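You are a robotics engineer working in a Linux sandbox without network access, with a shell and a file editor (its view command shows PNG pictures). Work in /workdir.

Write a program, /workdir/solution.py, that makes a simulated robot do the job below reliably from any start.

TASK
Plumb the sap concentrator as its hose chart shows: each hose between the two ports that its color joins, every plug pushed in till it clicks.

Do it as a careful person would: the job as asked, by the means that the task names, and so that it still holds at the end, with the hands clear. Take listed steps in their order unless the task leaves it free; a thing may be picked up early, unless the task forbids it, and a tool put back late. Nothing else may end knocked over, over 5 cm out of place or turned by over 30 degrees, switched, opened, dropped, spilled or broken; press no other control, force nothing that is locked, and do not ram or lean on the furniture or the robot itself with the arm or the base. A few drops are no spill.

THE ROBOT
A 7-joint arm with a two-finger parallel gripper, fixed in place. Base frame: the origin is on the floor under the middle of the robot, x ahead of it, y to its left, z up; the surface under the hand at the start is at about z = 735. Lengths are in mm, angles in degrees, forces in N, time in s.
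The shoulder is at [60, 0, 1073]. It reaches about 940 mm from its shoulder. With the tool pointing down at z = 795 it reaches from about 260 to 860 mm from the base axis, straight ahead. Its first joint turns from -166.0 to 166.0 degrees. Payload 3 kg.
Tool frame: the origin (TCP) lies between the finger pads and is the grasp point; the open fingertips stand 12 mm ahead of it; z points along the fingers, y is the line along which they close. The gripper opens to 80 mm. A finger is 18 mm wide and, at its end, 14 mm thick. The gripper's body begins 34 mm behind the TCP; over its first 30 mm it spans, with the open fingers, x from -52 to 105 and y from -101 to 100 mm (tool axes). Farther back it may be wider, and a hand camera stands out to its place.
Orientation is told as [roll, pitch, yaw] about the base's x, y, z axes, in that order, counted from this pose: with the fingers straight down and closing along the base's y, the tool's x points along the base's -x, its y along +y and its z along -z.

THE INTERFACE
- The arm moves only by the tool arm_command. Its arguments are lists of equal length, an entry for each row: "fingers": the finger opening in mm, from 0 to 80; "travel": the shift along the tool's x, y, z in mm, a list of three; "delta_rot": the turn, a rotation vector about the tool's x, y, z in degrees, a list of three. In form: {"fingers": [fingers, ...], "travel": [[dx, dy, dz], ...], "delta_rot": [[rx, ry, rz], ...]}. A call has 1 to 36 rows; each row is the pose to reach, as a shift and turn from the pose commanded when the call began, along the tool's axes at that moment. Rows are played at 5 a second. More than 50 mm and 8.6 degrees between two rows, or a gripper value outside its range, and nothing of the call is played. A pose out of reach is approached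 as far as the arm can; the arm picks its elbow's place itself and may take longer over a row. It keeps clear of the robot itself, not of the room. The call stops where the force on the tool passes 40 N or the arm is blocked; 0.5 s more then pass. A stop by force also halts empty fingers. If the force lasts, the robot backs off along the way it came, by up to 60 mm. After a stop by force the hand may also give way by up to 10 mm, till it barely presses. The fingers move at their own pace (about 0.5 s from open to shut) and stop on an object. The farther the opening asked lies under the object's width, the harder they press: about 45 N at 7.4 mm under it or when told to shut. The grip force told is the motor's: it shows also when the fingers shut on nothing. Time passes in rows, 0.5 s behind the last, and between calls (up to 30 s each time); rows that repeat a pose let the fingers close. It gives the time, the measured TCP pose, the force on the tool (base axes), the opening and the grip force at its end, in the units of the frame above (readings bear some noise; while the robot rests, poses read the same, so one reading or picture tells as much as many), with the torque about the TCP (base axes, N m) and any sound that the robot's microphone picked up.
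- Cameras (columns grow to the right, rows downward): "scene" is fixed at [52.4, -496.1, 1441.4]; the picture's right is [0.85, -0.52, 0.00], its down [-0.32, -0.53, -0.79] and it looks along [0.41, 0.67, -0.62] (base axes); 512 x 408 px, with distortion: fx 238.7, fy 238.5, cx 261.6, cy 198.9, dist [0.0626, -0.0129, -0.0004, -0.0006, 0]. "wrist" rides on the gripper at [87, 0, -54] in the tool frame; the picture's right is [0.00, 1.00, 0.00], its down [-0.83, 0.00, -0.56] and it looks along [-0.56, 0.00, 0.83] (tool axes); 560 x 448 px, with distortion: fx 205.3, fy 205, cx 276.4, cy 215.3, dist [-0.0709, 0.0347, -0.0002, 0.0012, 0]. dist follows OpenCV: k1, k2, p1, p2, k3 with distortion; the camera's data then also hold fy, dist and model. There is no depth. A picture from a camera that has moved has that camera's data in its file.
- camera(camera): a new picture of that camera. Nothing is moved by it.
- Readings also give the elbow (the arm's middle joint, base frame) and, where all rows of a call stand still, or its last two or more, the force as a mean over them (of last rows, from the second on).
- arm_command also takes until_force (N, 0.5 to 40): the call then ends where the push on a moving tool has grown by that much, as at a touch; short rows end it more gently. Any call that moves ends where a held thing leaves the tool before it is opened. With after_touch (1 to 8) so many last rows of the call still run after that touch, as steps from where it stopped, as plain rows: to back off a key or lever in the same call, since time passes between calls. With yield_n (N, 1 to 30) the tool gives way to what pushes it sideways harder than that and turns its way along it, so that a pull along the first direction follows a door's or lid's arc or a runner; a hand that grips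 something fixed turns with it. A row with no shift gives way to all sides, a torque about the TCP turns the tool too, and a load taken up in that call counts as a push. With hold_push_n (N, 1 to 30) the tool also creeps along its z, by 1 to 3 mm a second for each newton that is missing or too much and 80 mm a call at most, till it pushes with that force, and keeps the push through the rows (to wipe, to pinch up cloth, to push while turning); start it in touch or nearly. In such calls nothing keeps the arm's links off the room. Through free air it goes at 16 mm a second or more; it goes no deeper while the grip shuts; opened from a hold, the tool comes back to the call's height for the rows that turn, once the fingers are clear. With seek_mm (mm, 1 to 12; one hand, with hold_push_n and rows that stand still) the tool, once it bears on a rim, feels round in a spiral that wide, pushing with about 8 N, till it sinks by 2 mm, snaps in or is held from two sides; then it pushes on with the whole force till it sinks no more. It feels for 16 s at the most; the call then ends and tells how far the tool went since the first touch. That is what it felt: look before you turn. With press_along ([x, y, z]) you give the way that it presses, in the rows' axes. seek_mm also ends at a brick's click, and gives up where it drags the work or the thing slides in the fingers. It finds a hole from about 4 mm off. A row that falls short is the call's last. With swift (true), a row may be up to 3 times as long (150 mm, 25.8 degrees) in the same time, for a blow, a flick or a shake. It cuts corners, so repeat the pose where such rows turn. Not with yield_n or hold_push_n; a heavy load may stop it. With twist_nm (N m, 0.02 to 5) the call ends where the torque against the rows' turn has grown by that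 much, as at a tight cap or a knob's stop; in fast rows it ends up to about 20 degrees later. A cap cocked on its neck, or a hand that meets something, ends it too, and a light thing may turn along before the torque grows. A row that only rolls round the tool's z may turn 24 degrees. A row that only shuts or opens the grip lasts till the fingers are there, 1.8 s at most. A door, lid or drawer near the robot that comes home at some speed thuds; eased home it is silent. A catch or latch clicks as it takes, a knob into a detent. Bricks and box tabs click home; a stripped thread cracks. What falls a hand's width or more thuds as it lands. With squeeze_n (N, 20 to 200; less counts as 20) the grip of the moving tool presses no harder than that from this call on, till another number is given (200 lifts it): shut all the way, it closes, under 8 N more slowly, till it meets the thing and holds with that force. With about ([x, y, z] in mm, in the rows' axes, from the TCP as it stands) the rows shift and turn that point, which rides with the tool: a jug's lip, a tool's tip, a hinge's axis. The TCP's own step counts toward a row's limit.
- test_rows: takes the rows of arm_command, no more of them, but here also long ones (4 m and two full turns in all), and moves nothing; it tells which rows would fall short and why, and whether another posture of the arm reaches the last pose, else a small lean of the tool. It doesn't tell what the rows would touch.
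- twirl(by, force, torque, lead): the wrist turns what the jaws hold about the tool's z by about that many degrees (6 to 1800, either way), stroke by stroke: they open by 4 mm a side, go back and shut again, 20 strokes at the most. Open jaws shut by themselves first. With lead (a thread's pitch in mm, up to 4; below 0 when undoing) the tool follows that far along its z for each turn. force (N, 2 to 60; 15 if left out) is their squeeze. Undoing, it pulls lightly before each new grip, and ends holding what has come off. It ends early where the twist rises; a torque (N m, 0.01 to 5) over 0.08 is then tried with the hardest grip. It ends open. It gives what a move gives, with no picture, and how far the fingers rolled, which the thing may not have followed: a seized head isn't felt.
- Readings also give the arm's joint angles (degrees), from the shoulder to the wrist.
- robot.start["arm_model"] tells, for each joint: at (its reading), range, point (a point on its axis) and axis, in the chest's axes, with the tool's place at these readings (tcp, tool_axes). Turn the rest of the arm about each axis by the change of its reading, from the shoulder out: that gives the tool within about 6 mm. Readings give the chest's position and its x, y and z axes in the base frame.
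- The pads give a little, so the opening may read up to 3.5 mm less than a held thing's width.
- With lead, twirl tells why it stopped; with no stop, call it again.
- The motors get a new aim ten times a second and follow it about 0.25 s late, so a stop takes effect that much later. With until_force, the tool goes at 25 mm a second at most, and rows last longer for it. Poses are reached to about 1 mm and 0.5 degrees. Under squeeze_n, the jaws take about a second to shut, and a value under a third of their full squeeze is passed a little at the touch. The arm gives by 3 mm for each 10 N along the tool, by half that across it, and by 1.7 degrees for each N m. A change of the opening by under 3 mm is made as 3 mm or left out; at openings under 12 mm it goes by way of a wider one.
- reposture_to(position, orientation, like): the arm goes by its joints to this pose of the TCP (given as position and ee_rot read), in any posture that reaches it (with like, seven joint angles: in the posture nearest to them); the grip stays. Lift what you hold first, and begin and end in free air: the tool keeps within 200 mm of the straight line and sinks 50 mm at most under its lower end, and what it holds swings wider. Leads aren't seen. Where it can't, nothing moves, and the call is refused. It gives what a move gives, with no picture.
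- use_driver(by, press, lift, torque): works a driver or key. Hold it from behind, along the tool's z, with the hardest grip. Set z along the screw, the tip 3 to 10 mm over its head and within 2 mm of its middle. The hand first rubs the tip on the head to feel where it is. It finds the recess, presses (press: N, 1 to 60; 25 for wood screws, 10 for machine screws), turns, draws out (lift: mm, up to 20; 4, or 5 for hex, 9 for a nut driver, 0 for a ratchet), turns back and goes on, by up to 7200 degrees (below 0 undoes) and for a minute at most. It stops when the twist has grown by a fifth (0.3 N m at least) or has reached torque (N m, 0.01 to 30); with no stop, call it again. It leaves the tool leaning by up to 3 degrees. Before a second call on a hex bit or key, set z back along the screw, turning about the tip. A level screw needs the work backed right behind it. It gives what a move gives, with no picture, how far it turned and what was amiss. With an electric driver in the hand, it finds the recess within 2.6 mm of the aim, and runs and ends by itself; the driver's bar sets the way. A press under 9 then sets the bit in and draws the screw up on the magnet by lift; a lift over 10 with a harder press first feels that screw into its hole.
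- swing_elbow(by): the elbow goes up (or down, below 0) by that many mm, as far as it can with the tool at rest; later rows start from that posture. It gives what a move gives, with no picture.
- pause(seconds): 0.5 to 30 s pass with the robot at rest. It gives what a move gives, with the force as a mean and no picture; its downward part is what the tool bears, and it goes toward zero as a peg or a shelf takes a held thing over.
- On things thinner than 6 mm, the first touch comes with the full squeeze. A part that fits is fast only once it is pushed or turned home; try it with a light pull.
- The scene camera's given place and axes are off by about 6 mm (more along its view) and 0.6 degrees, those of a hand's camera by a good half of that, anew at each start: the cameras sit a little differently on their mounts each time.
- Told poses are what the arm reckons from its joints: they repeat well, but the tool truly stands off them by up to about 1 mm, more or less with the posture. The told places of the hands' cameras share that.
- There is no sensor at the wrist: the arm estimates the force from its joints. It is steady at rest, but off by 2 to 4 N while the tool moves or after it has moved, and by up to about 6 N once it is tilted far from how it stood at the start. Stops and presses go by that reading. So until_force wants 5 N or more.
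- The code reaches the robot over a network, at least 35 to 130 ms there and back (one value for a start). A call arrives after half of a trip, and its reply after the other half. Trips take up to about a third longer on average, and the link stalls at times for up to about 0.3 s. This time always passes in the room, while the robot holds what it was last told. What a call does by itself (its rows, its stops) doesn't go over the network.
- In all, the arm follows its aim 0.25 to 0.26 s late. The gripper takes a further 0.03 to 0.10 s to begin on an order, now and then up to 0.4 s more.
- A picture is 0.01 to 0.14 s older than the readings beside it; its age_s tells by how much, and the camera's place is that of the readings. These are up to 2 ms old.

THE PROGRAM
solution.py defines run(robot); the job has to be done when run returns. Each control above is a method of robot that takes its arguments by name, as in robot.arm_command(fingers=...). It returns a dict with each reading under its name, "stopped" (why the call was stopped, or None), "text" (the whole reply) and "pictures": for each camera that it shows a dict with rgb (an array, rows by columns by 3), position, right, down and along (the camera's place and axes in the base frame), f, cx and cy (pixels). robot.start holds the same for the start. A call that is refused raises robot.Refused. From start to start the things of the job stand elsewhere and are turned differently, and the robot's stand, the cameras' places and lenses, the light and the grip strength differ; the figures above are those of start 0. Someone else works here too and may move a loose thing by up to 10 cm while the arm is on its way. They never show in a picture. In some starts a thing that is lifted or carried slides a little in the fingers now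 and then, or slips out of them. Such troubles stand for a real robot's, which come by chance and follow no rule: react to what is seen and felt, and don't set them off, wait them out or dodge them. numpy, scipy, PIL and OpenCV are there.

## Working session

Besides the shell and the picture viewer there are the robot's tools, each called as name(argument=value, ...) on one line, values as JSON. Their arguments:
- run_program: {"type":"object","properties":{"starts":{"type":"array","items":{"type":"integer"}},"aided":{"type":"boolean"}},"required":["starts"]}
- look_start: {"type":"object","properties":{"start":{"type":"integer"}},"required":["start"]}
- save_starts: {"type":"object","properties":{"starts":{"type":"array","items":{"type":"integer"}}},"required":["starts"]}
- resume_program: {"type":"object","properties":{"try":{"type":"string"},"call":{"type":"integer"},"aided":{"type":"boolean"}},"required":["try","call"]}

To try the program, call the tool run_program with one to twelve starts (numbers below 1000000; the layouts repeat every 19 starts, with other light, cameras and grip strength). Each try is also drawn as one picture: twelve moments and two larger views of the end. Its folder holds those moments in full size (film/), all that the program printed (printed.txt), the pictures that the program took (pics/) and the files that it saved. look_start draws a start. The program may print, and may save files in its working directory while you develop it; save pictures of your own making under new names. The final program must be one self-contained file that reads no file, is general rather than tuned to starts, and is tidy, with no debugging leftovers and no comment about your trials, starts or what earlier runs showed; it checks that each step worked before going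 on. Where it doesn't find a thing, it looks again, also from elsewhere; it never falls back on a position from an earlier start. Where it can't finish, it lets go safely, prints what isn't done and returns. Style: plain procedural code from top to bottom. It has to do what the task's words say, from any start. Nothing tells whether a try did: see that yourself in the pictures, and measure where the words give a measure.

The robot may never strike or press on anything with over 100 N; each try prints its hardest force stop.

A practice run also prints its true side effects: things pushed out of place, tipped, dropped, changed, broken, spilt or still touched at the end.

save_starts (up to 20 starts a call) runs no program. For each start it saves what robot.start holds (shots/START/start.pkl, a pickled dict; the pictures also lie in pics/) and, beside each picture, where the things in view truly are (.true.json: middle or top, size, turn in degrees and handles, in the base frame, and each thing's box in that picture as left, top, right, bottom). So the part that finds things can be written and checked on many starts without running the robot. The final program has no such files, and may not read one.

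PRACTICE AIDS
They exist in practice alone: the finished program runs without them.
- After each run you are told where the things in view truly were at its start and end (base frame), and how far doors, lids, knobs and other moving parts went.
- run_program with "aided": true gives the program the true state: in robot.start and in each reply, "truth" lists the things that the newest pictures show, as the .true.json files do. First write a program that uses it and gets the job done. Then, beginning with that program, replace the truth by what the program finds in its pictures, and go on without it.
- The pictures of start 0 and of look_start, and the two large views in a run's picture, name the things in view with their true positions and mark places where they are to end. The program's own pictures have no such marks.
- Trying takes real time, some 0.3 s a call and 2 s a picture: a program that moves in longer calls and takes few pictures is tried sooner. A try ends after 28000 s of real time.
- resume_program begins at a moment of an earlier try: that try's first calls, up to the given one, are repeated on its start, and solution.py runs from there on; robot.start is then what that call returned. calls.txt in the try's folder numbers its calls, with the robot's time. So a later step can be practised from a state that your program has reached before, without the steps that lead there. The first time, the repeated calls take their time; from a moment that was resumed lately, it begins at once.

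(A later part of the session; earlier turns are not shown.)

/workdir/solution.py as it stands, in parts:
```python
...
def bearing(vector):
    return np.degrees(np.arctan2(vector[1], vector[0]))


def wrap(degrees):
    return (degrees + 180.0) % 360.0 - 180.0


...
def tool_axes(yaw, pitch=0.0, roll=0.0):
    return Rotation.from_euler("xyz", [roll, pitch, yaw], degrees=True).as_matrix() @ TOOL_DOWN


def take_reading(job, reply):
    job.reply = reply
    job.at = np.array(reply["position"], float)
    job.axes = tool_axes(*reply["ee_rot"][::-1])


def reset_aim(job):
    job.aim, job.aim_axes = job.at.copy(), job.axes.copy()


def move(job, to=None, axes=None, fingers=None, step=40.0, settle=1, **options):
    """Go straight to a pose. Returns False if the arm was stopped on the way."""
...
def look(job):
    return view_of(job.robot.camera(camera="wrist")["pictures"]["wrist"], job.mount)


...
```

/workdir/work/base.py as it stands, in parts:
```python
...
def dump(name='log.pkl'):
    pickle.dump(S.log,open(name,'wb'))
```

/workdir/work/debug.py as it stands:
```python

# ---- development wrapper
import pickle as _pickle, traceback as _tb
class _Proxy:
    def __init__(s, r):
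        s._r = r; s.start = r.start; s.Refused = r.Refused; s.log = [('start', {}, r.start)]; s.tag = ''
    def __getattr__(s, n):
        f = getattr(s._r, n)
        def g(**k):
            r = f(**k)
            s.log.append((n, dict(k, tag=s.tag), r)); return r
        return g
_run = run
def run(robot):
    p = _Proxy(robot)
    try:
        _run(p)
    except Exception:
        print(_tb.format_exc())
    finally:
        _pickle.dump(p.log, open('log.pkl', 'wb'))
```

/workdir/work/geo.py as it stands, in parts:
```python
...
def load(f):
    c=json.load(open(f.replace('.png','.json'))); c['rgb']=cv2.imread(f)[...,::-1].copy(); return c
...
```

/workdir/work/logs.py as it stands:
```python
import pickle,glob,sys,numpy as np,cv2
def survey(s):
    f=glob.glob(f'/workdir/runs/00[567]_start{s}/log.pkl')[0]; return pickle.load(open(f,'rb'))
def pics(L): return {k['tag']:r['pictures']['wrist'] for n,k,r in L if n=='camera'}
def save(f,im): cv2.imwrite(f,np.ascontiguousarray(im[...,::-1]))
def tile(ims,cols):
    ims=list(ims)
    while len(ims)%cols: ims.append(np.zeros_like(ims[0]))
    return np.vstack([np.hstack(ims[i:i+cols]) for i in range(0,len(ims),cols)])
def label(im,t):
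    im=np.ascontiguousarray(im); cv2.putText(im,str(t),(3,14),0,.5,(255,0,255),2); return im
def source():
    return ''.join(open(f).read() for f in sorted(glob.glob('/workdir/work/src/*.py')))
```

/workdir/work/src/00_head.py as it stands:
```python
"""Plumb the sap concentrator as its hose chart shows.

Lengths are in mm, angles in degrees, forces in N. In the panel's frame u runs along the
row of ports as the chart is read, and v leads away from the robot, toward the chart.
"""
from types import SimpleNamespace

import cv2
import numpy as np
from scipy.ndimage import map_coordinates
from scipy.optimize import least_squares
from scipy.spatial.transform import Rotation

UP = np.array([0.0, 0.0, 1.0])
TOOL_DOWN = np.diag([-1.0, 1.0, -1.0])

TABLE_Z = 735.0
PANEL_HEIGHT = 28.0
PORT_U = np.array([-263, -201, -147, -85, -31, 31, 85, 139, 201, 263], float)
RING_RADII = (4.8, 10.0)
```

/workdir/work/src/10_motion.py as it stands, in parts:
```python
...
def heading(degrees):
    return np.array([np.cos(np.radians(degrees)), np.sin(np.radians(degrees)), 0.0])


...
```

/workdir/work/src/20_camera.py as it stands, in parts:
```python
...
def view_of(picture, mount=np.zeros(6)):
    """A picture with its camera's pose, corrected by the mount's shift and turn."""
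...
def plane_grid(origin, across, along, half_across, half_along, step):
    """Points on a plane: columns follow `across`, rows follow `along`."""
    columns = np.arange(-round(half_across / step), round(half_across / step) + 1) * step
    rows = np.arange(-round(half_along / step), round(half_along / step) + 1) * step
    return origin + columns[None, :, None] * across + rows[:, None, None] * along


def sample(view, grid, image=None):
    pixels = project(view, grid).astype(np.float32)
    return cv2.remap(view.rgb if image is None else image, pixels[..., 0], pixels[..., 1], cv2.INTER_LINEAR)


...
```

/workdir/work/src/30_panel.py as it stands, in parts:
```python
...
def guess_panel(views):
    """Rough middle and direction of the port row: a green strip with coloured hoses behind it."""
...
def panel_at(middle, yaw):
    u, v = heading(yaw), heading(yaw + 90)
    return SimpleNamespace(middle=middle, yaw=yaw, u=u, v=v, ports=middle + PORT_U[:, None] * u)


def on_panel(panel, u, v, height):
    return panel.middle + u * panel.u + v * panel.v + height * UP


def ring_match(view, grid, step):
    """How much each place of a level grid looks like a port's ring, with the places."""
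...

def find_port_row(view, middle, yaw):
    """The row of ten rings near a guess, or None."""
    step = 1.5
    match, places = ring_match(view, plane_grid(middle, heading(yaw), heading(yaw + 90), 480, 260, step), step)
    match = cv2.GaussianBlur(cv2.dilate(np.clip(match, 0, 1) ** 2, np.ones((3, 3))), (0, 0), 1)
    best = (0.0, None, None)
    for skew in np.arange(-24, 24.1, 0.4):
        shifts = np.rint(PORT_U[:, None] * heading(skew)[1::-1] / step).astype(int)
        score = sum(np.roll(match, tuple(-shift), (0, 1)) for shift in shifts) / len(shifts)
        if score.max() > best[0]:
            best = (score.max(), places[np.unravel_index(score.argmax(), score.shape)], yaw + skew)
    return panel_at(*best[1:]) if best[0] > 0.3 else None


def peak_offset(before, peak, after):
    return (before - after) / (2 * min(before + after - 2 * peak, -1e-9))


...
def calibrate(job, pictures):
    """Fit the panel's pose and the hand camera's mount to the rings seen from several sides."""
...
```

View /workdir/work/g.png

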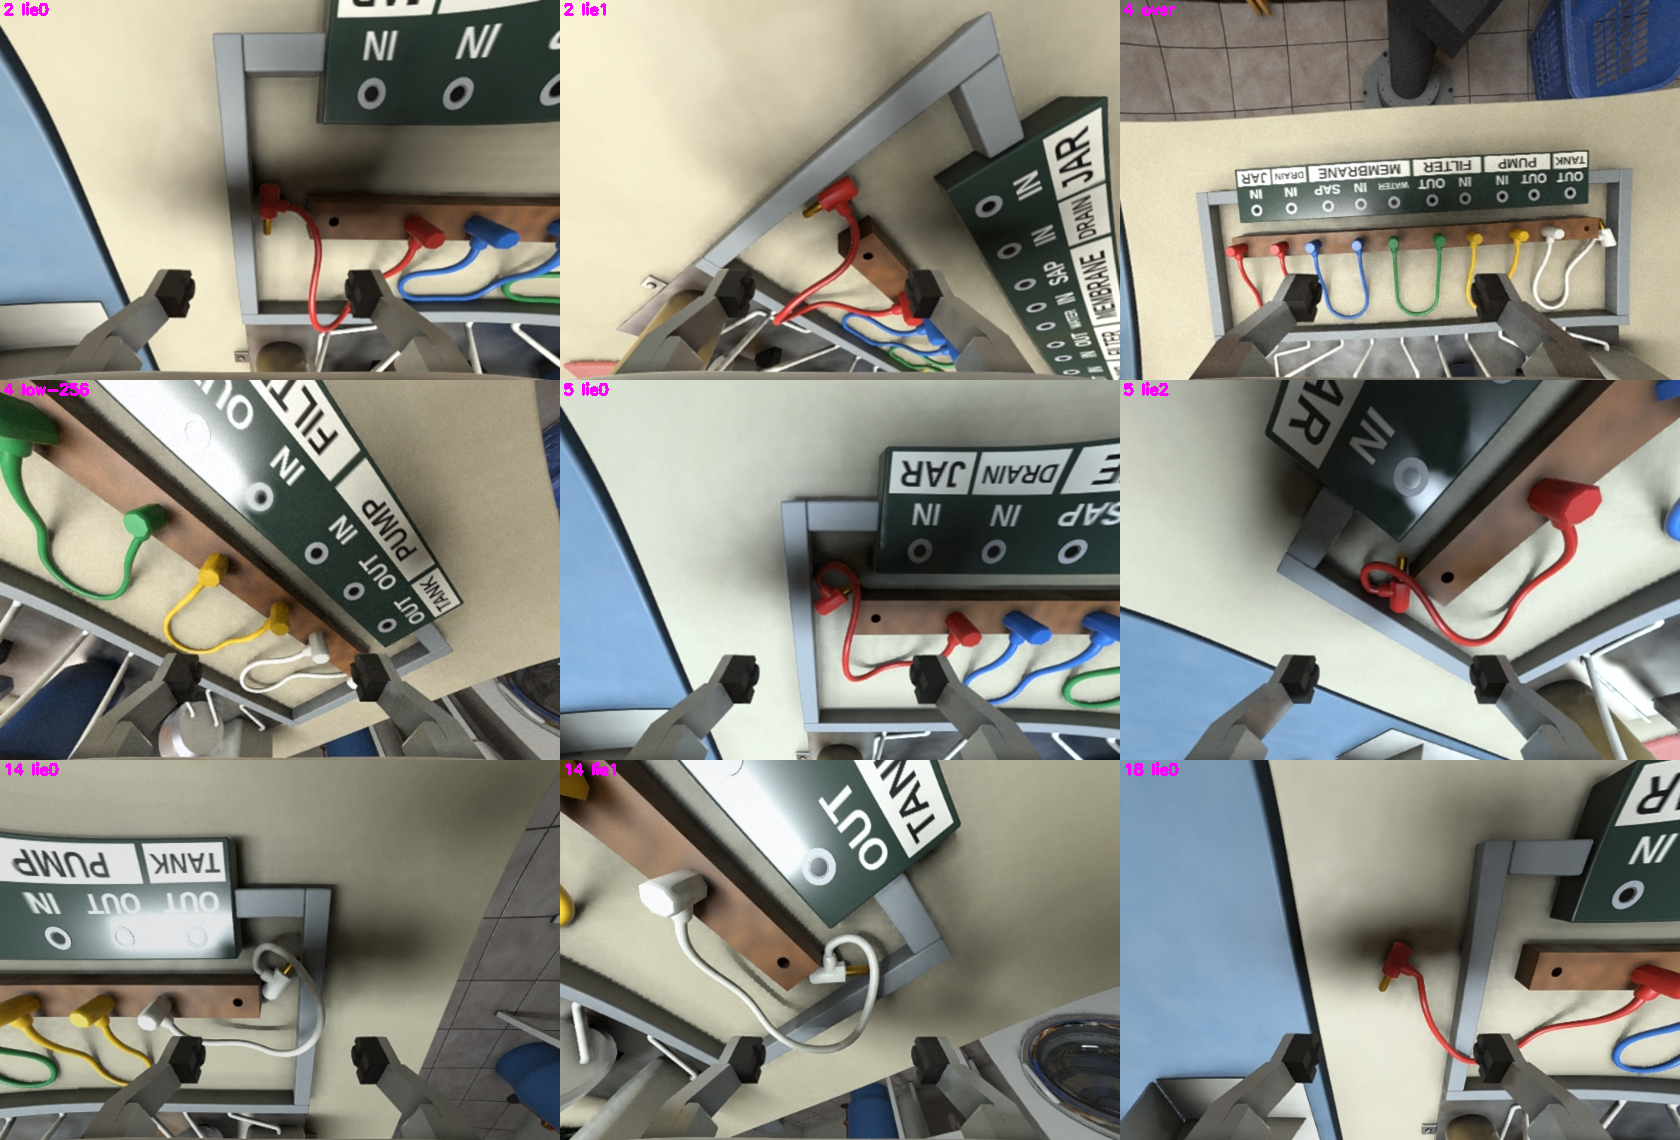

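```bash
cd /workdir
sed -i 's/^PANEL_HEIGHT = 28.0/PANEL_HEIGHT = 26.0/' work/src/00_head.py
cat > work/mkcal.py <<'E'
import sys; sys.path.insert(0,'work')
from logs import *
exec(source())
out={}
for s in range(1,20):
    L=survey(s); C=pics(L)
    job=SimpleNamespace(mount=np.zeros(6))
    m,y=guess_panel([view_of(p) for p in L[0][2]['pictures'].values()])
    job.panel=find_port_row(view_of(C['over']),m,y)
    ok=calibrate(job,[p for t,p in C.items() if t!='chart'])
    T={}
    for n,k,r in L:
        for t in r.get('truth',[]):
            if 'plug' in t['name'] or 'rest' in t['name']:
                key=[q for q in T if q[0]==t['name'] and np.linalg.norm(np.array(q[1])-t['centre'])<8]
                if not key: T[(t['name'],tuple(t['centre']))]=t
    out[s]=dict(mount=job.mount,middle=job.panel.middle,yaw=job.panel.yaw,truth=list(T.values()))
    r=[t for t in T.values() if 'rest' in t['name']][0]; d=np.array(r['centre'])-job.panel.middle
    print(s,len(T),'rest u,v,skew',round(d@job.panel.u),round(d@job.panel.v),round(r['yaw']-job.panel.yaw), end=' | ')
pickle.dump(out,open('work/cal.pkl','wb'))
E
python3 work/mkcal.py
cat >> work/logs.py <<'E'
def calibrated(s,g):
    c=pickle.load(open('/workdir/work/cal.pkl','rb'))[s]
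    return {t:g['view_of'](p,c['mount']) for t,p in pics(survey(s)).items()}, g['panel_at'](c['middle'],c['yaw']), c['truth']
E
python3 - <<'E'
import sys; sys.path.insert(0,'work')
from logs import *
exec(source())
V,P,T=calibrated(2,globals())
def grid(im,u0,v0,hu,hv,st,d=50):
    im=np.ascontiguousarray(im[::-1])
    for u in range(int(np.ceil((u0-hu)/d))*d,u0+hu,d):
        x=int((u-u0+hu)/st); im[::4,x]=(255,0,255); cv2.putText(im,str(u),(x+2,12),0,.4,(255,0,255))
    for v in range(int(np.ceil((v0-hv)/d))*d,v0+hv,d):
        y=int((v0+hv-v)/st); im[y,::4]=(255,0,255); cv2.putText(im,str(v),(2,y-2),0,.4,(255,0,255))
    return im
ims=[]
for t in ('over','lie0','lie1','low256'):
    ims.append(label(grid(sample(V[t],plane_grid(on_panel(P,340,60,0),P.u,P.v,90,150,.5)),340,60,90,150,.5,20),t))
save('work/g.png',tile(ims,4))
# chart dots by triangulation over starts
for s in (2,):
    V,P,T=calibrated(s,globals()); save('work/g2.png',cv2.resize(V['chart'].rgb[120:320,120:440],None,fx=3,fy=3,interpolation=cv2.INTER_CUBIC))
E
```

```text
1 11 rest u,v,skew 0 61 0 | 2 11 rest u,v,skew -15 107 -1 | 3 11 rest u,v,skew -18 110 -8 | 4 11 rest u,v,skew -1 63 0 | 5 11 rest u,v,skew 0 62 0 | 6 11 rest u,v,skew 94 86 1 | 7 11 rest u,v,skew -9 88 -1 | 8 11 rest u,v,skew 9 97 3 | 9 11 rest u,v,skew 4 95 4 | 10 11 rest u,v,skew -12 94 1 | 11 11 rest u,v,skew 103 96 -6 | 12 11 rest u,v,skew 16 84 -5 | 13 11 rest u,v,skew 101 97 7 | 14 11 rest u,v,skew -1 62 0 | 15 11 rest u,v,skew -1 109 4 | 16 11 rest u,v,skew -12 92 -2 | 17 11 rest u,v,skew -1 102 2 | 18 11 rest u,v,skew -1 61 0 | 19 11 rest u,v,skew -14 68 -2 | 
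```

View /workdir/work/g.png

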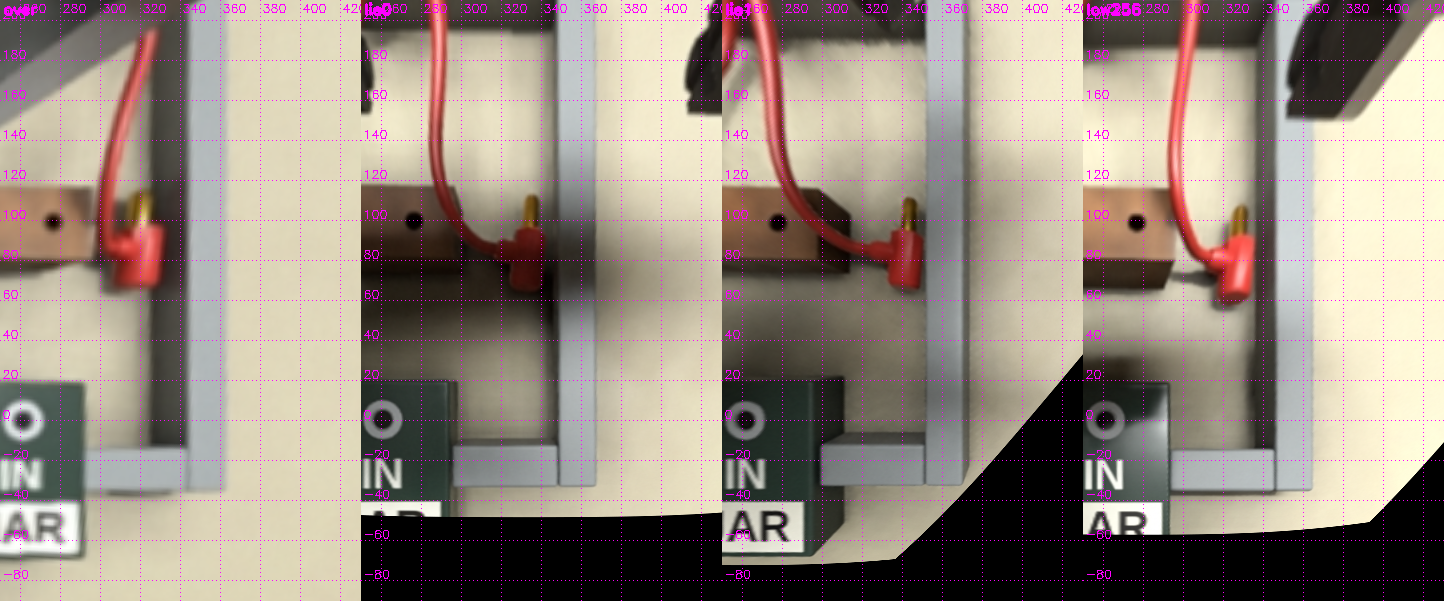

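View /workdir/work/g2.png

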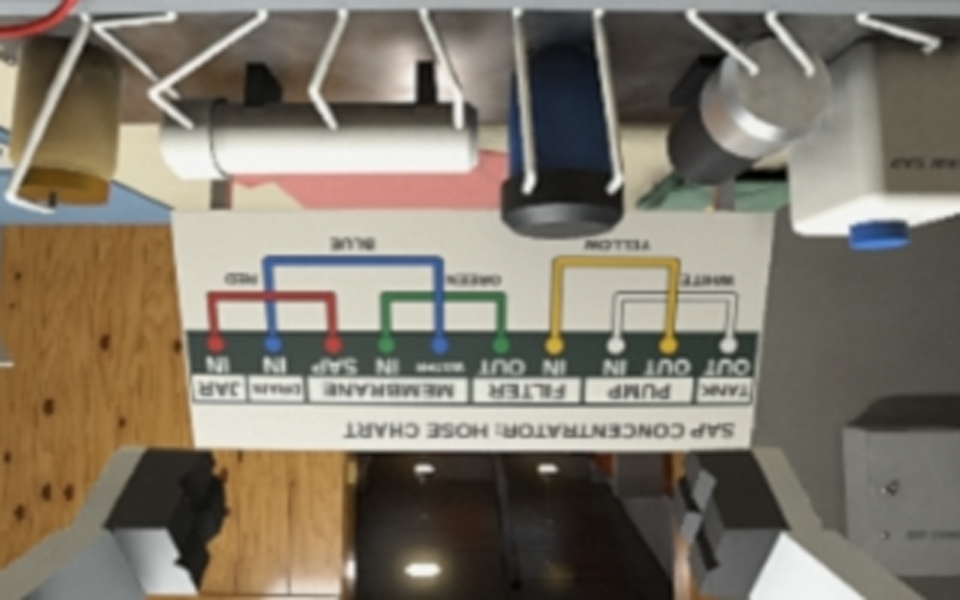

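```bash
cd /workdir; python3 - <<'E'
s=open('work/src/30_panel.py').read()
a=s.index('def find_port_row'); b=s.index('def peak_offset')
s=s[:a]+'''def find_port_row(view, middle, yaw):
    """The row of ten rings near a guess, or None."""
    step = 1.5
    match, places = ring_match(view, plane_grid(middle, heading(yaw), heading(yaw + 90), 440, 180, step), step)
    match = cv2.GaussianBlur(cv2.dilate(np.clip(match, 0, 1) ** 2, np.ones((3, 3))), (0, 0), 1)
    best = (0.0, None, None)
    for scale in np.arange(0.96, 1.041, 0.01):
        for skew in np.arange(-20, 20.1, 0.5):
            shifts = np.rint(scale * PORT_U[:, None] * heading(skew)[1::-1] / step).astype(int)
            score = sum(np.roll(match, tuple(-shift), (0, 1)) for shift in shifts) / len(shifts)
            if score.max() > best[0]:
                best = (score.max(), places[np.unravel_index(score.argmax(), score.shape)], yaw + skew)
    return panel_at(*best[1:]) if best[0] > 0.3 else None


'''+s[b:]
open('work/src/30_panel.py','w').write(s)
E
time python3 work/mkcal.py; python3 - <<'E'
import sys; sys.path.insert(0,'work')
from logs import *
exec(source())
np.set_printoptions(precision=1,suppress=True,linewidth=150)
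C=pickle.load(open('work/cal.pkl','rb'))
print(); print([ (s,c['mount'][2].round(1),c['middle'][2].round(1)) for s,c in C.items() if s in (6,10,11,13)])
ims=[]
for s in (2,6,10,11,13,18):
    V,P,T=calibrated(s,globals())
    sc=view_of(survey(s)[0][2]['pictures']['scene'])
    g=plane_grid(on_panel(P,0,450,230),P.u,-UP,330,160,1.5)
    ims+= [label(sample(V['chart'],g),s),sample(sc,g)]
save('work/g.png',tile(ims,4))
E
```

```text
1 11 rest u,v,skew 0 61 0 | 2 11 rest u,v,skew -15 107 -1 | 3 11 rest u,v,skew -18 110 -8 | 4 11 rest u,v,skew -1 63 0 | 5 11 rest u,v,skew 0 62 0 | 6 11 rest u,v,skew -23 86 1 | 7 11 rest u,v,skew -9 88 -1 | 8 11 rest u,v,skew 9 97 3 | 9 11 rest u,v,skew 4 95 4 | 10 11 rest u,v,skew -12 94 1 | 11 11 rest u,v,skew -12 97 -6 | 12 11 rest u,v,skew 16 84 -5 | 13 11 rest u,v,skew -15 97 7 | 14 11 rest u,v,skew -1 62 0 | 15 11 rest u,v,skew -1 109 4 | 16 11 rest u,v,skew -12 92 -2 | 17 11 rest u,v,skew -1 102 2 | 18 11 rest u,v,skew -1 61 0 | 19 11 rest u,v,skew -14 68 -2 | 
[(6, np.float64(6.7), np.float64(762.1)), (10, np.float64(7.5), np.float64(759.8)), (11, np.float64(11.9), np.float64(760.6)), (13, np.float64(10.9), np.float64(760.8))]
real	0m49.488s
user	0m49.488s
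sys	0m2.160s
```

View /workdir/work/g.png

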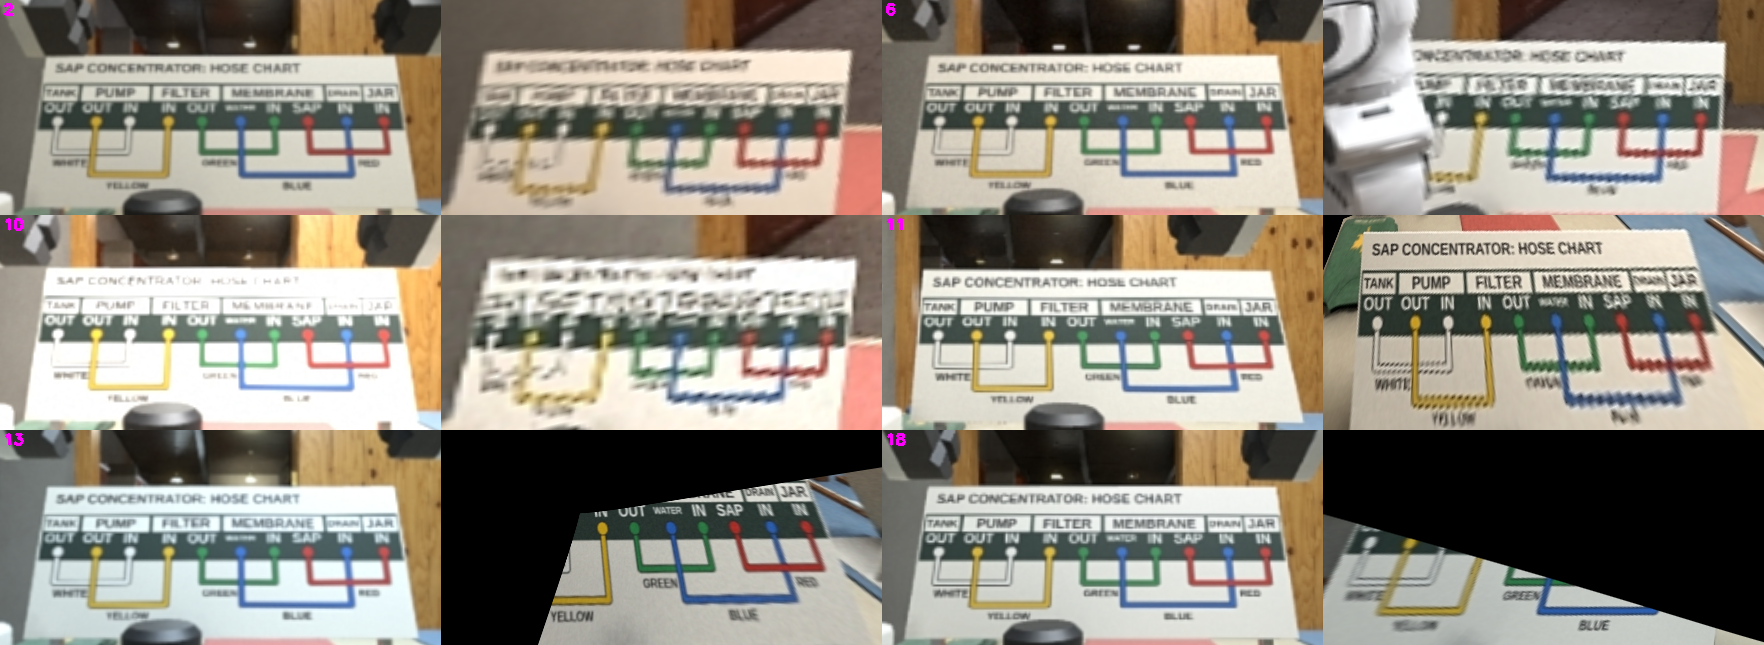

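```bash
cd /workdir
python3 - <<'E'
import sys; sys.path.insert(0,'work')
from logs import *
for s in (5,12):
    print(s)
    L=survey(s); print('start',L[0][2]['joint angles'])
    for i,(n,k,r) in enumerate(L):
        if n=='arm_command' and L[i+1][0]=='camera' and i<22: print(L[i+1][1]['tag'],np.round(r['joint angles']).astype(int),np.round(r['elbow']).astype(int))
E
cat > work/exp.py <<'E'
def extra(r):
    return ' '.join(l for l in r['text'].split('\n') if not l.startswith(('clock','position','ee_rot','wrist_force','moment','width','finger_f','joint','elbow','chest')))
def brief(job):
    r=job.reply; d=job.at-job.panel.middle; P=job.panel
    return f"t={r['clock']} uvh={np.round([d@P.u,d@P.v,d[2]],1)} w={r['width']} F={r['wrist_force']} {r['stopped'] or ''} {extra(r)}"
def truth(job,name=None):
    T=job.robot.camera(camera='scene')['truth']+job.robot.camera(camera='wrist')['truth']
    out=[]
    for t in T:
        if 'plug' in t['name'] and (name is None or name in t['name']) and not any(t['centre']==o['centre'] for o in out): out.append(t)
    return out
def show(job,name=None):
    P=job.panel
    for t in truth(job,name):
        d=np.array(t['centre'])-P.middle
        print('   ',t['name'][:-10],np.round([d@P.u,d@P.v,d[2]]),'tilt',t['tilt'],'yaw',round(wrap(t['yaw']-P.yaw)),t['foot_top_z'])
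def repose(job,to,yaw,pitch=0):
    b=bearing(to)
    take_reading(job,job.robot.reposture_to(position=list(map(float,to)),orientation=[0.,float(pitch),float(yaw)],like=[b,10,0,120,0,50+pitch,wrap(b-yaw)]))
    reset_aim(job)
def setup(robot,chart=False):
    job = SimpleNamespace(robot=robot, mount=np.zeros(6), fingers=80.0)
    take_reading(job, robot.start); reset_aim(job)
    middle, yaw = guess_panel([view_of(p) for p in robot.start["pictures"].values()])
    P = panel_at(middle, yaw)
    def shot(tag, u, v, h, dy=0, pitch=0):
        ok = move(job, on_panel(P, u, v, h), tool_axes(P.yaw + 90 + dy, pitch))
        if not ok: print('SHORT', tag, extra(job.reply))
        robot.tag = tag
        return look(job)
    repose(job,on_panel(P,0,30,240),P.yaw+90,30); robot.tag='over'; o=look(job)
    P = job.panel = find_port_row(o, middle, yaw)
    if chart:
        shot('chart', 0, -30, 440, 0, -22); print(job.reply['joint angles'])
    vs=[o,shot('yawB', 140, 40, 100, -40, 0),shot('low1',190,70,90),shot('low0',0,70,90),shot('low-1',-190,70,90),shot('yawA', -140, 40, 100, 40, 0)]
    ok = calibrate(job, [v.picture for v in vs]); P = job.panel
    print(ok, job.mount.round(2), P.middle.round(1), round(P.yaw, 2), job.reply['joint angles'])
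    return job
def still(job,n=2,**k):
    take_reading(job,job.robot.arm_command(fingers=[job.fingers]*n,travel=[[0,0,0]]*n,delta_rot=[[0,0,0]]*n,**k))
E
cat > work/e4.py <<'E'
def run(robot):
    job=setup(robot,True); P=job.panel
    move(job,on_panel(P,0,30,240),tool_axes(P.yaw+90,20))
    T=sorted(truth(job),key=lambda t:np.array(t['centre'])@P.u)
    for i,k in enumerate((0,2,1,3,4,6,5,8,7,9)):
        t=T[i]; yaw=P.yaw+wrap(t['yaw']-P.yaw)
        g=np.array(t['centre'])-4.5*heading(yaw+90); g[2]=P.middle[2]+23
        move(job,g+45*UP,tool_axes(yaw+90),32); robot.tag=f'above{i}'; look(job)
        move(job,g,step=15,until_force=12); 
        move(job,fingers=0,settle=3); w=job.reply['width']
        move(job,g+45*UP,step=15); robot.tag=f'lifted{i}'; look(job)
        p=P.ports[k]+23*UP
        move(job,p+45*UP,tool_axes(P.yaw+90),step=20)
        move(job,p+24*UP,step=15); robot.tag=f'hover{i}'; look(job)
        mode=i%3
        if mode==0: still(job,2,hold_push_n=30,seek_mm=4)
        elif mode==1: still(job,15,hold_push_n=30,yield_n=2)
        else: still(job,15,hold_push_n=30)
        print(i,k,'mode',mode,w,brief(job))
        if 'snap' not in job.reply['text']:
            still(job,10,hold_push_n=30,yield_n=2); print('  again',brief(job))
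        move(job,fingers=32,settle=2); reset_aim(job); print('  opened',brief(job))
        move(job,p+45*UP,tool_axes(P.yaw+90),step=20)
    move(job,on_panel(P,0,30,240),tool_axes(P.yaw+90,20),80); robot.tag='end'
    show(job)
E
cat work/src/*.py work/exp.py work/e4.py work/debug.py > solution.py
```

```text
5
start [12.5, -10.3, 0.5, 140.1, 0.1, 50.2, 12.9]
over [39 32 23 84 -6 96 12] [ 220  169 1302]
chart [-30 -21  90 154  -6 -22  31] [   5  128 1368]
yawA [-93 -34 161 104  15  44 -30] [ 100  240 1291]
endA [-93 -72 144  28  40  97  22] [ 123  319 1105]
low-256 [-69 -61 130  77  48  64  10] [  12  305 1180]
low-128 [-69 -54 127  95  50  58  -5] [  20  289 1220]
low0 [-74 -50 124 105  51  55 -18] [  51  280 1241]
low128 [-84 -48 123 108  51  53 -31] [ 100  272 1249]
low256 [-97 -50 123 105  52  55 -42] [ 160  262 1240]
endB [-109  -55  120   83   39   82  -37] [ 219  244 1221]
yawB [-76 -50 114 115  58  56   8] [  67  276 1247]
12
start [11.9, -21.4, 0.1, 139.9, 0.0, 61.6, 12.0]
over [ 25  10  13 114  -6  86  -6] [ 174   74 1370]
chart [  24  -32   21  166  125   12 -119] [ -48  -15 1381]
yawA [ 12   8  40 148 -11  27 -28] [ 152   74 1377]
endA [ 33  21  40 117  -7  60  32] [ 177  139 1344]
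low-256 [ 32  18  33 136 -20  30  35] [ 174  124 1353]
low-128 [ 19  13  31 143 -15  27  17] [ 178   85 1365]
low0 [  8  13  27 142 -12  27   0] [ 194   57 1365]
low128 [ -3  17  24 135 -14  30 -13] [ 227   24 1353]
low256 [-10  25  20 122 -14  35 -25] [ 265   -8 1327]
endB [ -6  29  17  99 -18  66 -26] [ 285    0 1310]
yawB [  1  12  17 140  -7  29  24] [ 202   28 1366]
```

run_program(starts=[0], aided=true)

```text
start 0: the program ran to its end; ended at 218 s after 143 calls; force stops 1, the hardest at 40 N; side effects: none; picture: runs/008_start0/film.png
truly, at the start (base frame, mm): white hose middle [353.0, 646.0, 751.0]; white hose plug middle [268.0, 616.0, 766.0], turned -46.0 degrees; white hose plug middle [318.0, 564.0, 766.0], turned -48.0 degrees; yellow hose middle [441.0, 554.0, 751.0]; yellow hose plug middle [357.0, 523.0, 766.0], turned -46.0 degrees; yellow hose plug middle [406.0, 471.0, 766.0], turned -47.0 degrees; green hose middle [529.0, 461.0, 751.0]; green hose plug middle [445.0, 430.0, 766.0], turned -47.0 degrees; green hose plug middle [494.0, 378.0, 766.0], turned -47.0 degrees; blue hose middle [617.0, 368.0, 751.0]; blue hose plug middle [533.0, 337.0, 766.0], turned -47.0 degrees; blue hose plug middle [582.0, 285.0, 766.0], turned -47.0 degrees; red hose middle [705.0, 275.0, 751.0]; red hose plug middle [620.0, 244.0, 766.0], turned -47.0 degrees; red hose plug middle [670.0, 192.0, 766.0], turned -47.0 degrees; hose rest middle [466.0, 401.0, 748.0], turned -47.0 degrees
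truly, at the end (base frame, mm): white hose middle [343.0, 553.0, 771.0]; white hose plug middle [246.0, 532.0, 766.0], turned -45.0 degrees; white hose plug middle [327.0, 450.0, 766.0], turned -34.0 degrees; yellow hose middle [393.0, 517.0, 770.0]; yellow hose plug middle [295.0, 524.0, 760.0], turned -74.0 degrees; yellow hose plug middle [370.0, 407.0, 767.0], turned -20.0 degrees; green hose middle [504.0, 392.0, 770.0]; green hose plug middle [410.0, 367.0, 766.0], turned -45.0 degrees; green hose plug middle [491.0, 286.0, 766.0], turned -25.0 degrees; blue hose middle [567.0, 323.0, 772.0]; blue hose plug middle [454.0, 324.0, 766.0], turned -45.0 degrees; blue hose plug middle [574.0, 204.0, 766.0], turned -36.0 degrees; red hose middle [655.0, 258.0, 758.0]; red hose plug middle [579.0, 238.0, 764.0], turned -44.0 degrees; red hose plug middle [615.0, 162.0, 767.0], turned -26.0 degrees; hose rest middle [470.0, 408.0, 748.0], turned -51.0 degrees
ard: snap
  opened t=117.9 uvh=[-31.2  -2.4  10.8] w=31.6 F=[1.5, -2.2, 0.8]  mean force: [1.46, -2.12, 1.1]
5 6 mode 2 17.9 t=133.6 uvh=[85.  -1.4 10.8] w=17.9 F=[-9.0, -8.5, 28.5]  mean force: [-5.49, -5.31, 17.58] heard: snap
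  opened t=135.4 uvh=[84.7 -0.4 10.9] w=31.9 F=[1.6, -1.2, 0.9]  mean force: [1.26, -1.18, 1.07]
6 5 mode 0 16.8 t=152.7 uvh=[30.6  1.4 17.3] w=16.6 F=[1.2, -2.7, 4.0] stopped in row 2: it sank and bears again, or is held from two sides; the commanded pose is now the measured one mean force: [0.48, -1.54, 7.83] the tool went since the first touch: [0.5, 0.0, -12.9] heard: snap stopped in row 2: it sank and bears again, or is held from two sides; the commanded pose is now the measured one
  opened t=154.1 uvh=[30.6  1.4 17.3] w=31.6 F=[1.5, -1.6, 0.7]  mean force: [1.58, -1.52, 0.7]
7 8 mode 1 17.6 t=169.7 uvh=[201.3   2.1  22.5] w=17.6 F=[-0.4, -1.0, 29.3]  mean force: [-1.2, -1.55, 20.64] heard: snap
  opened t=171.6 uvh=[201.2   2.   22.5] w=31.5 F=[1.6, -2.0, 1.5]  mean force: [1.49, -2.04, 1.61]
8 7 mode 2 16.1 t=187.2 uvh=[139.7   1.2  37.8] w=16.6 F=[-5.7, -3.7, 27.3]  mean force: [-5.16, -3.93, 25.59]
  again t=189.8 uvh=[ 1.398e+02 -1.000e-01  3.770e+01] w=16.6 F=[-1.7, 1.0, 30.4]  mean force: [-2.57, -1.38, 29.06]
  opened t=191.7 uvh=[139.8   0.   37.6] w=31.6 F=[0.5, -2.7, 0.2]  mean force: [0.37, -2.66, 0.26]
9 9 mode 0 17.9 t=212.3 uvh=[260.8  -3.5  10.9] w=17.9 F=[-1.1, -3.1, 3.1] stopped in row 2: it sank and bears again, or is held from two sides; the commanded pose is now the measured one mean force: [0.48, -1.92, 8.48] the tool went since the first touch: [-4.7, -1.2, -19.3] heard: snap stops so far: 1, the hardest at 40 N stopped in row 2: it sank and bears again, or is held from two sides; the commanded pose is now the measured one
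  opened t=213.7 uvh=[260.8  -3.5  10.9] w=31.9 F=[0.6, -2.4, 0.7]  mean force: [0.45, -2.41, 0.9] stops so far: 1, the hardest at 40 N
    white [-263.    5.    3.] tilt 0 yaw 0 [741.0, 791.0]
    white [-148.    4.    3.] tilt 0 yaw 11 [741.0, 791.0]
    yellow [-223.   34.   -3.] tilt 29 yaw -29 [731.0, 789.0]
    yellow [-87.   4.   4.] tilt 1 yaw 25 [741.0, 792.0]
    green [-30.   4.   3.] tilt 0 yaw 0 [741.0, 791.0]
    green [84.  4.  3.] tilt 1 yaw 20 [741.0, 791.0]
    blue [31.  5.  3.] tilt 1 yaw 0 [741.0, 791.0]
    blue [201.   4.   3.] tilt 1 yaw 9 [741.0, 791.0]
    red [180.  32.   1.] tilt 11 yaw 1 [737.0, 791.0]
    red [259.   4.   4.] tilt 0 yaw 19 [742.0, 792.0]
```

```bash
cd /workdir; head -14 runs/008_start0/printed.txt | cut -c1-330; cat >> work/logs.py <<'E'
def runlog(d): return pickle.load(open(glob.glob(f'/workdir/runs/{d}*/log.pkl')[0],'rb'))
def allpics(L,cam='wrist'): return [(k['tag'],r['pictures'][cam]) for n,k,r in L if n=='camera' and cam in r['pictures']]
E
cat > work/sheet.py <<'E'
import sys,re; sys.path.insert(0,'/workdir/work')
from logs import *
# run pattern cols scale [crop r0 r1 c0 c1] 
L=runlog(sys.argv[1]); cols=int(sys.argv[3]); sc=float(sys.argv[4]); cr=list(map(int,sys.argv[5:9])) or [0,400,0,560]
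ims=[]
for n,k,r in L:
    if n=='camera' and re.search(sys.argv[2],k['tag']+'@'+k['camera']):
        p=r['pictures'][k['camera']]['rgb']; c=np.zeros((448,560,3),np.uint8); c[:p.shape[0],:p.shape[1]]=p
        ims.append(label(cv2.resize(c[cr[0]:cr[1],cr[2]:cr[3]],None,fx=sc,fy=sc,interpolation=cv2.INTER_CUBIC if sc>=1 else cv2.INTER_AREA),k['tag']))
print(len(ims)); save('/workdir/work/g.png',tile(ims[:60],cols))
E
python3 work/sheet.py 008 '(above|lifted|hover)[1289]@|(end|chart)@wrist' 5 .9 100 400 80 480
```

```text
[40.5, -28.5, 2.0, 134.8, 2.5, 52.2, -4.1]
True [-3.79 -0.63 -0.76  0.39 -0.2  -0.32] [428.8 342.7 762.7] -44.96 [39.2, 21.1, 18.2, 126.3, -12.2, 34.4, -18.9]
0 0 mode 0 16.6 t=37.3 uvh=[-263.2   -1.3   21.3] w=16.6 F=[0.7, -0.4, -0.7] stopped in row 2: it sank and bears again, or is held from two sides; the commanded pose is now the measured one mean force: [-0.94, -1.91, 14.14] the tool went since the first touch: [-0.6, -0.1, -13.8] heard: snap stopped in row 2: it sank and bears a
  opened t=38.7 uvh=[-263.3   -0.4   21.3] w=31.6 F=[-0.6, -0.4, -0.8]  mean force: [-0.18, -0.57, -0.52]
1 2 mode 1 17.6 t=54.2 uvh=[-147.     0.4   22.2] w=17.6 F=[0.2, -4.0, 29.5]  mean force: [-0.53, -4.01, 20.36] heard: snap
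  opened t=56.0 uvh=[-147.     0.4   22.2] w=31.6 F=[1.2, -1.9, 0.0]  mean force: [1.35, -1.93, 0.22]
2 1 mode 2 16.6 t=71.1 uvh=[-201.6    1.5   37.3] w=16.6 F=[-1.3, -9.6, 29.7]  mean force: [-2.1, -8.79, 24.67]
  again t=73.7 uvh=[-201.4    1.4   37.2] w=16.6 F=[-0.7, -2.4, 28.8]  mean force: [-0.28, -3.72, 29.21]
  opened t=75.9 uvh=[-201.5    1.4   37. ] w=31.6 F=[0.4, -1.0, 0.0]  mean force: [0.39, -0.9, 0.04]
3 3 mode 0 17.9 t=95.7 uvh=[-85.   -3.7  15. ] w=17.9 F=[1.3, -0.5, 0.4] stopped in row 2: it sank and bears again, or is held from two sides; the commanded pose is now the measured one mean force: [0.14, 0.11, 7.41] the tool went since the first touch: [-0.8, -0.2, -8.4] stopped in row 2: it sank and bears again, or is held fro
  again t=98.3 uvh=[-84.8  -3.8  10.9] w=17.9 F=[0.7, -1.8, 28.6]  mean force: [-1.61, -3.45, 24.45] heard: snap
  opened t=100.6 uvh=[-84.8  -3.8  10.9] w=31.9 F=[0.4, -0.9, 0.0]  mean force: [0.34, -0.63, 0.09]
4 4 mode 1 16.6 t=115.6 uvh=[-31.2  -2.4  10.8] w=16.6 F=[0.5, 0.8, 29.6]  mean force: [-0.26, -1.46, 20.64] heard: snap
  opened t=117.9 uvh=[-31.2  -2.4  10.8] w=31.6 F=[1.5, -2.2, 0.8]  mean force: [1.46, -2.12, 1.1]
14
```

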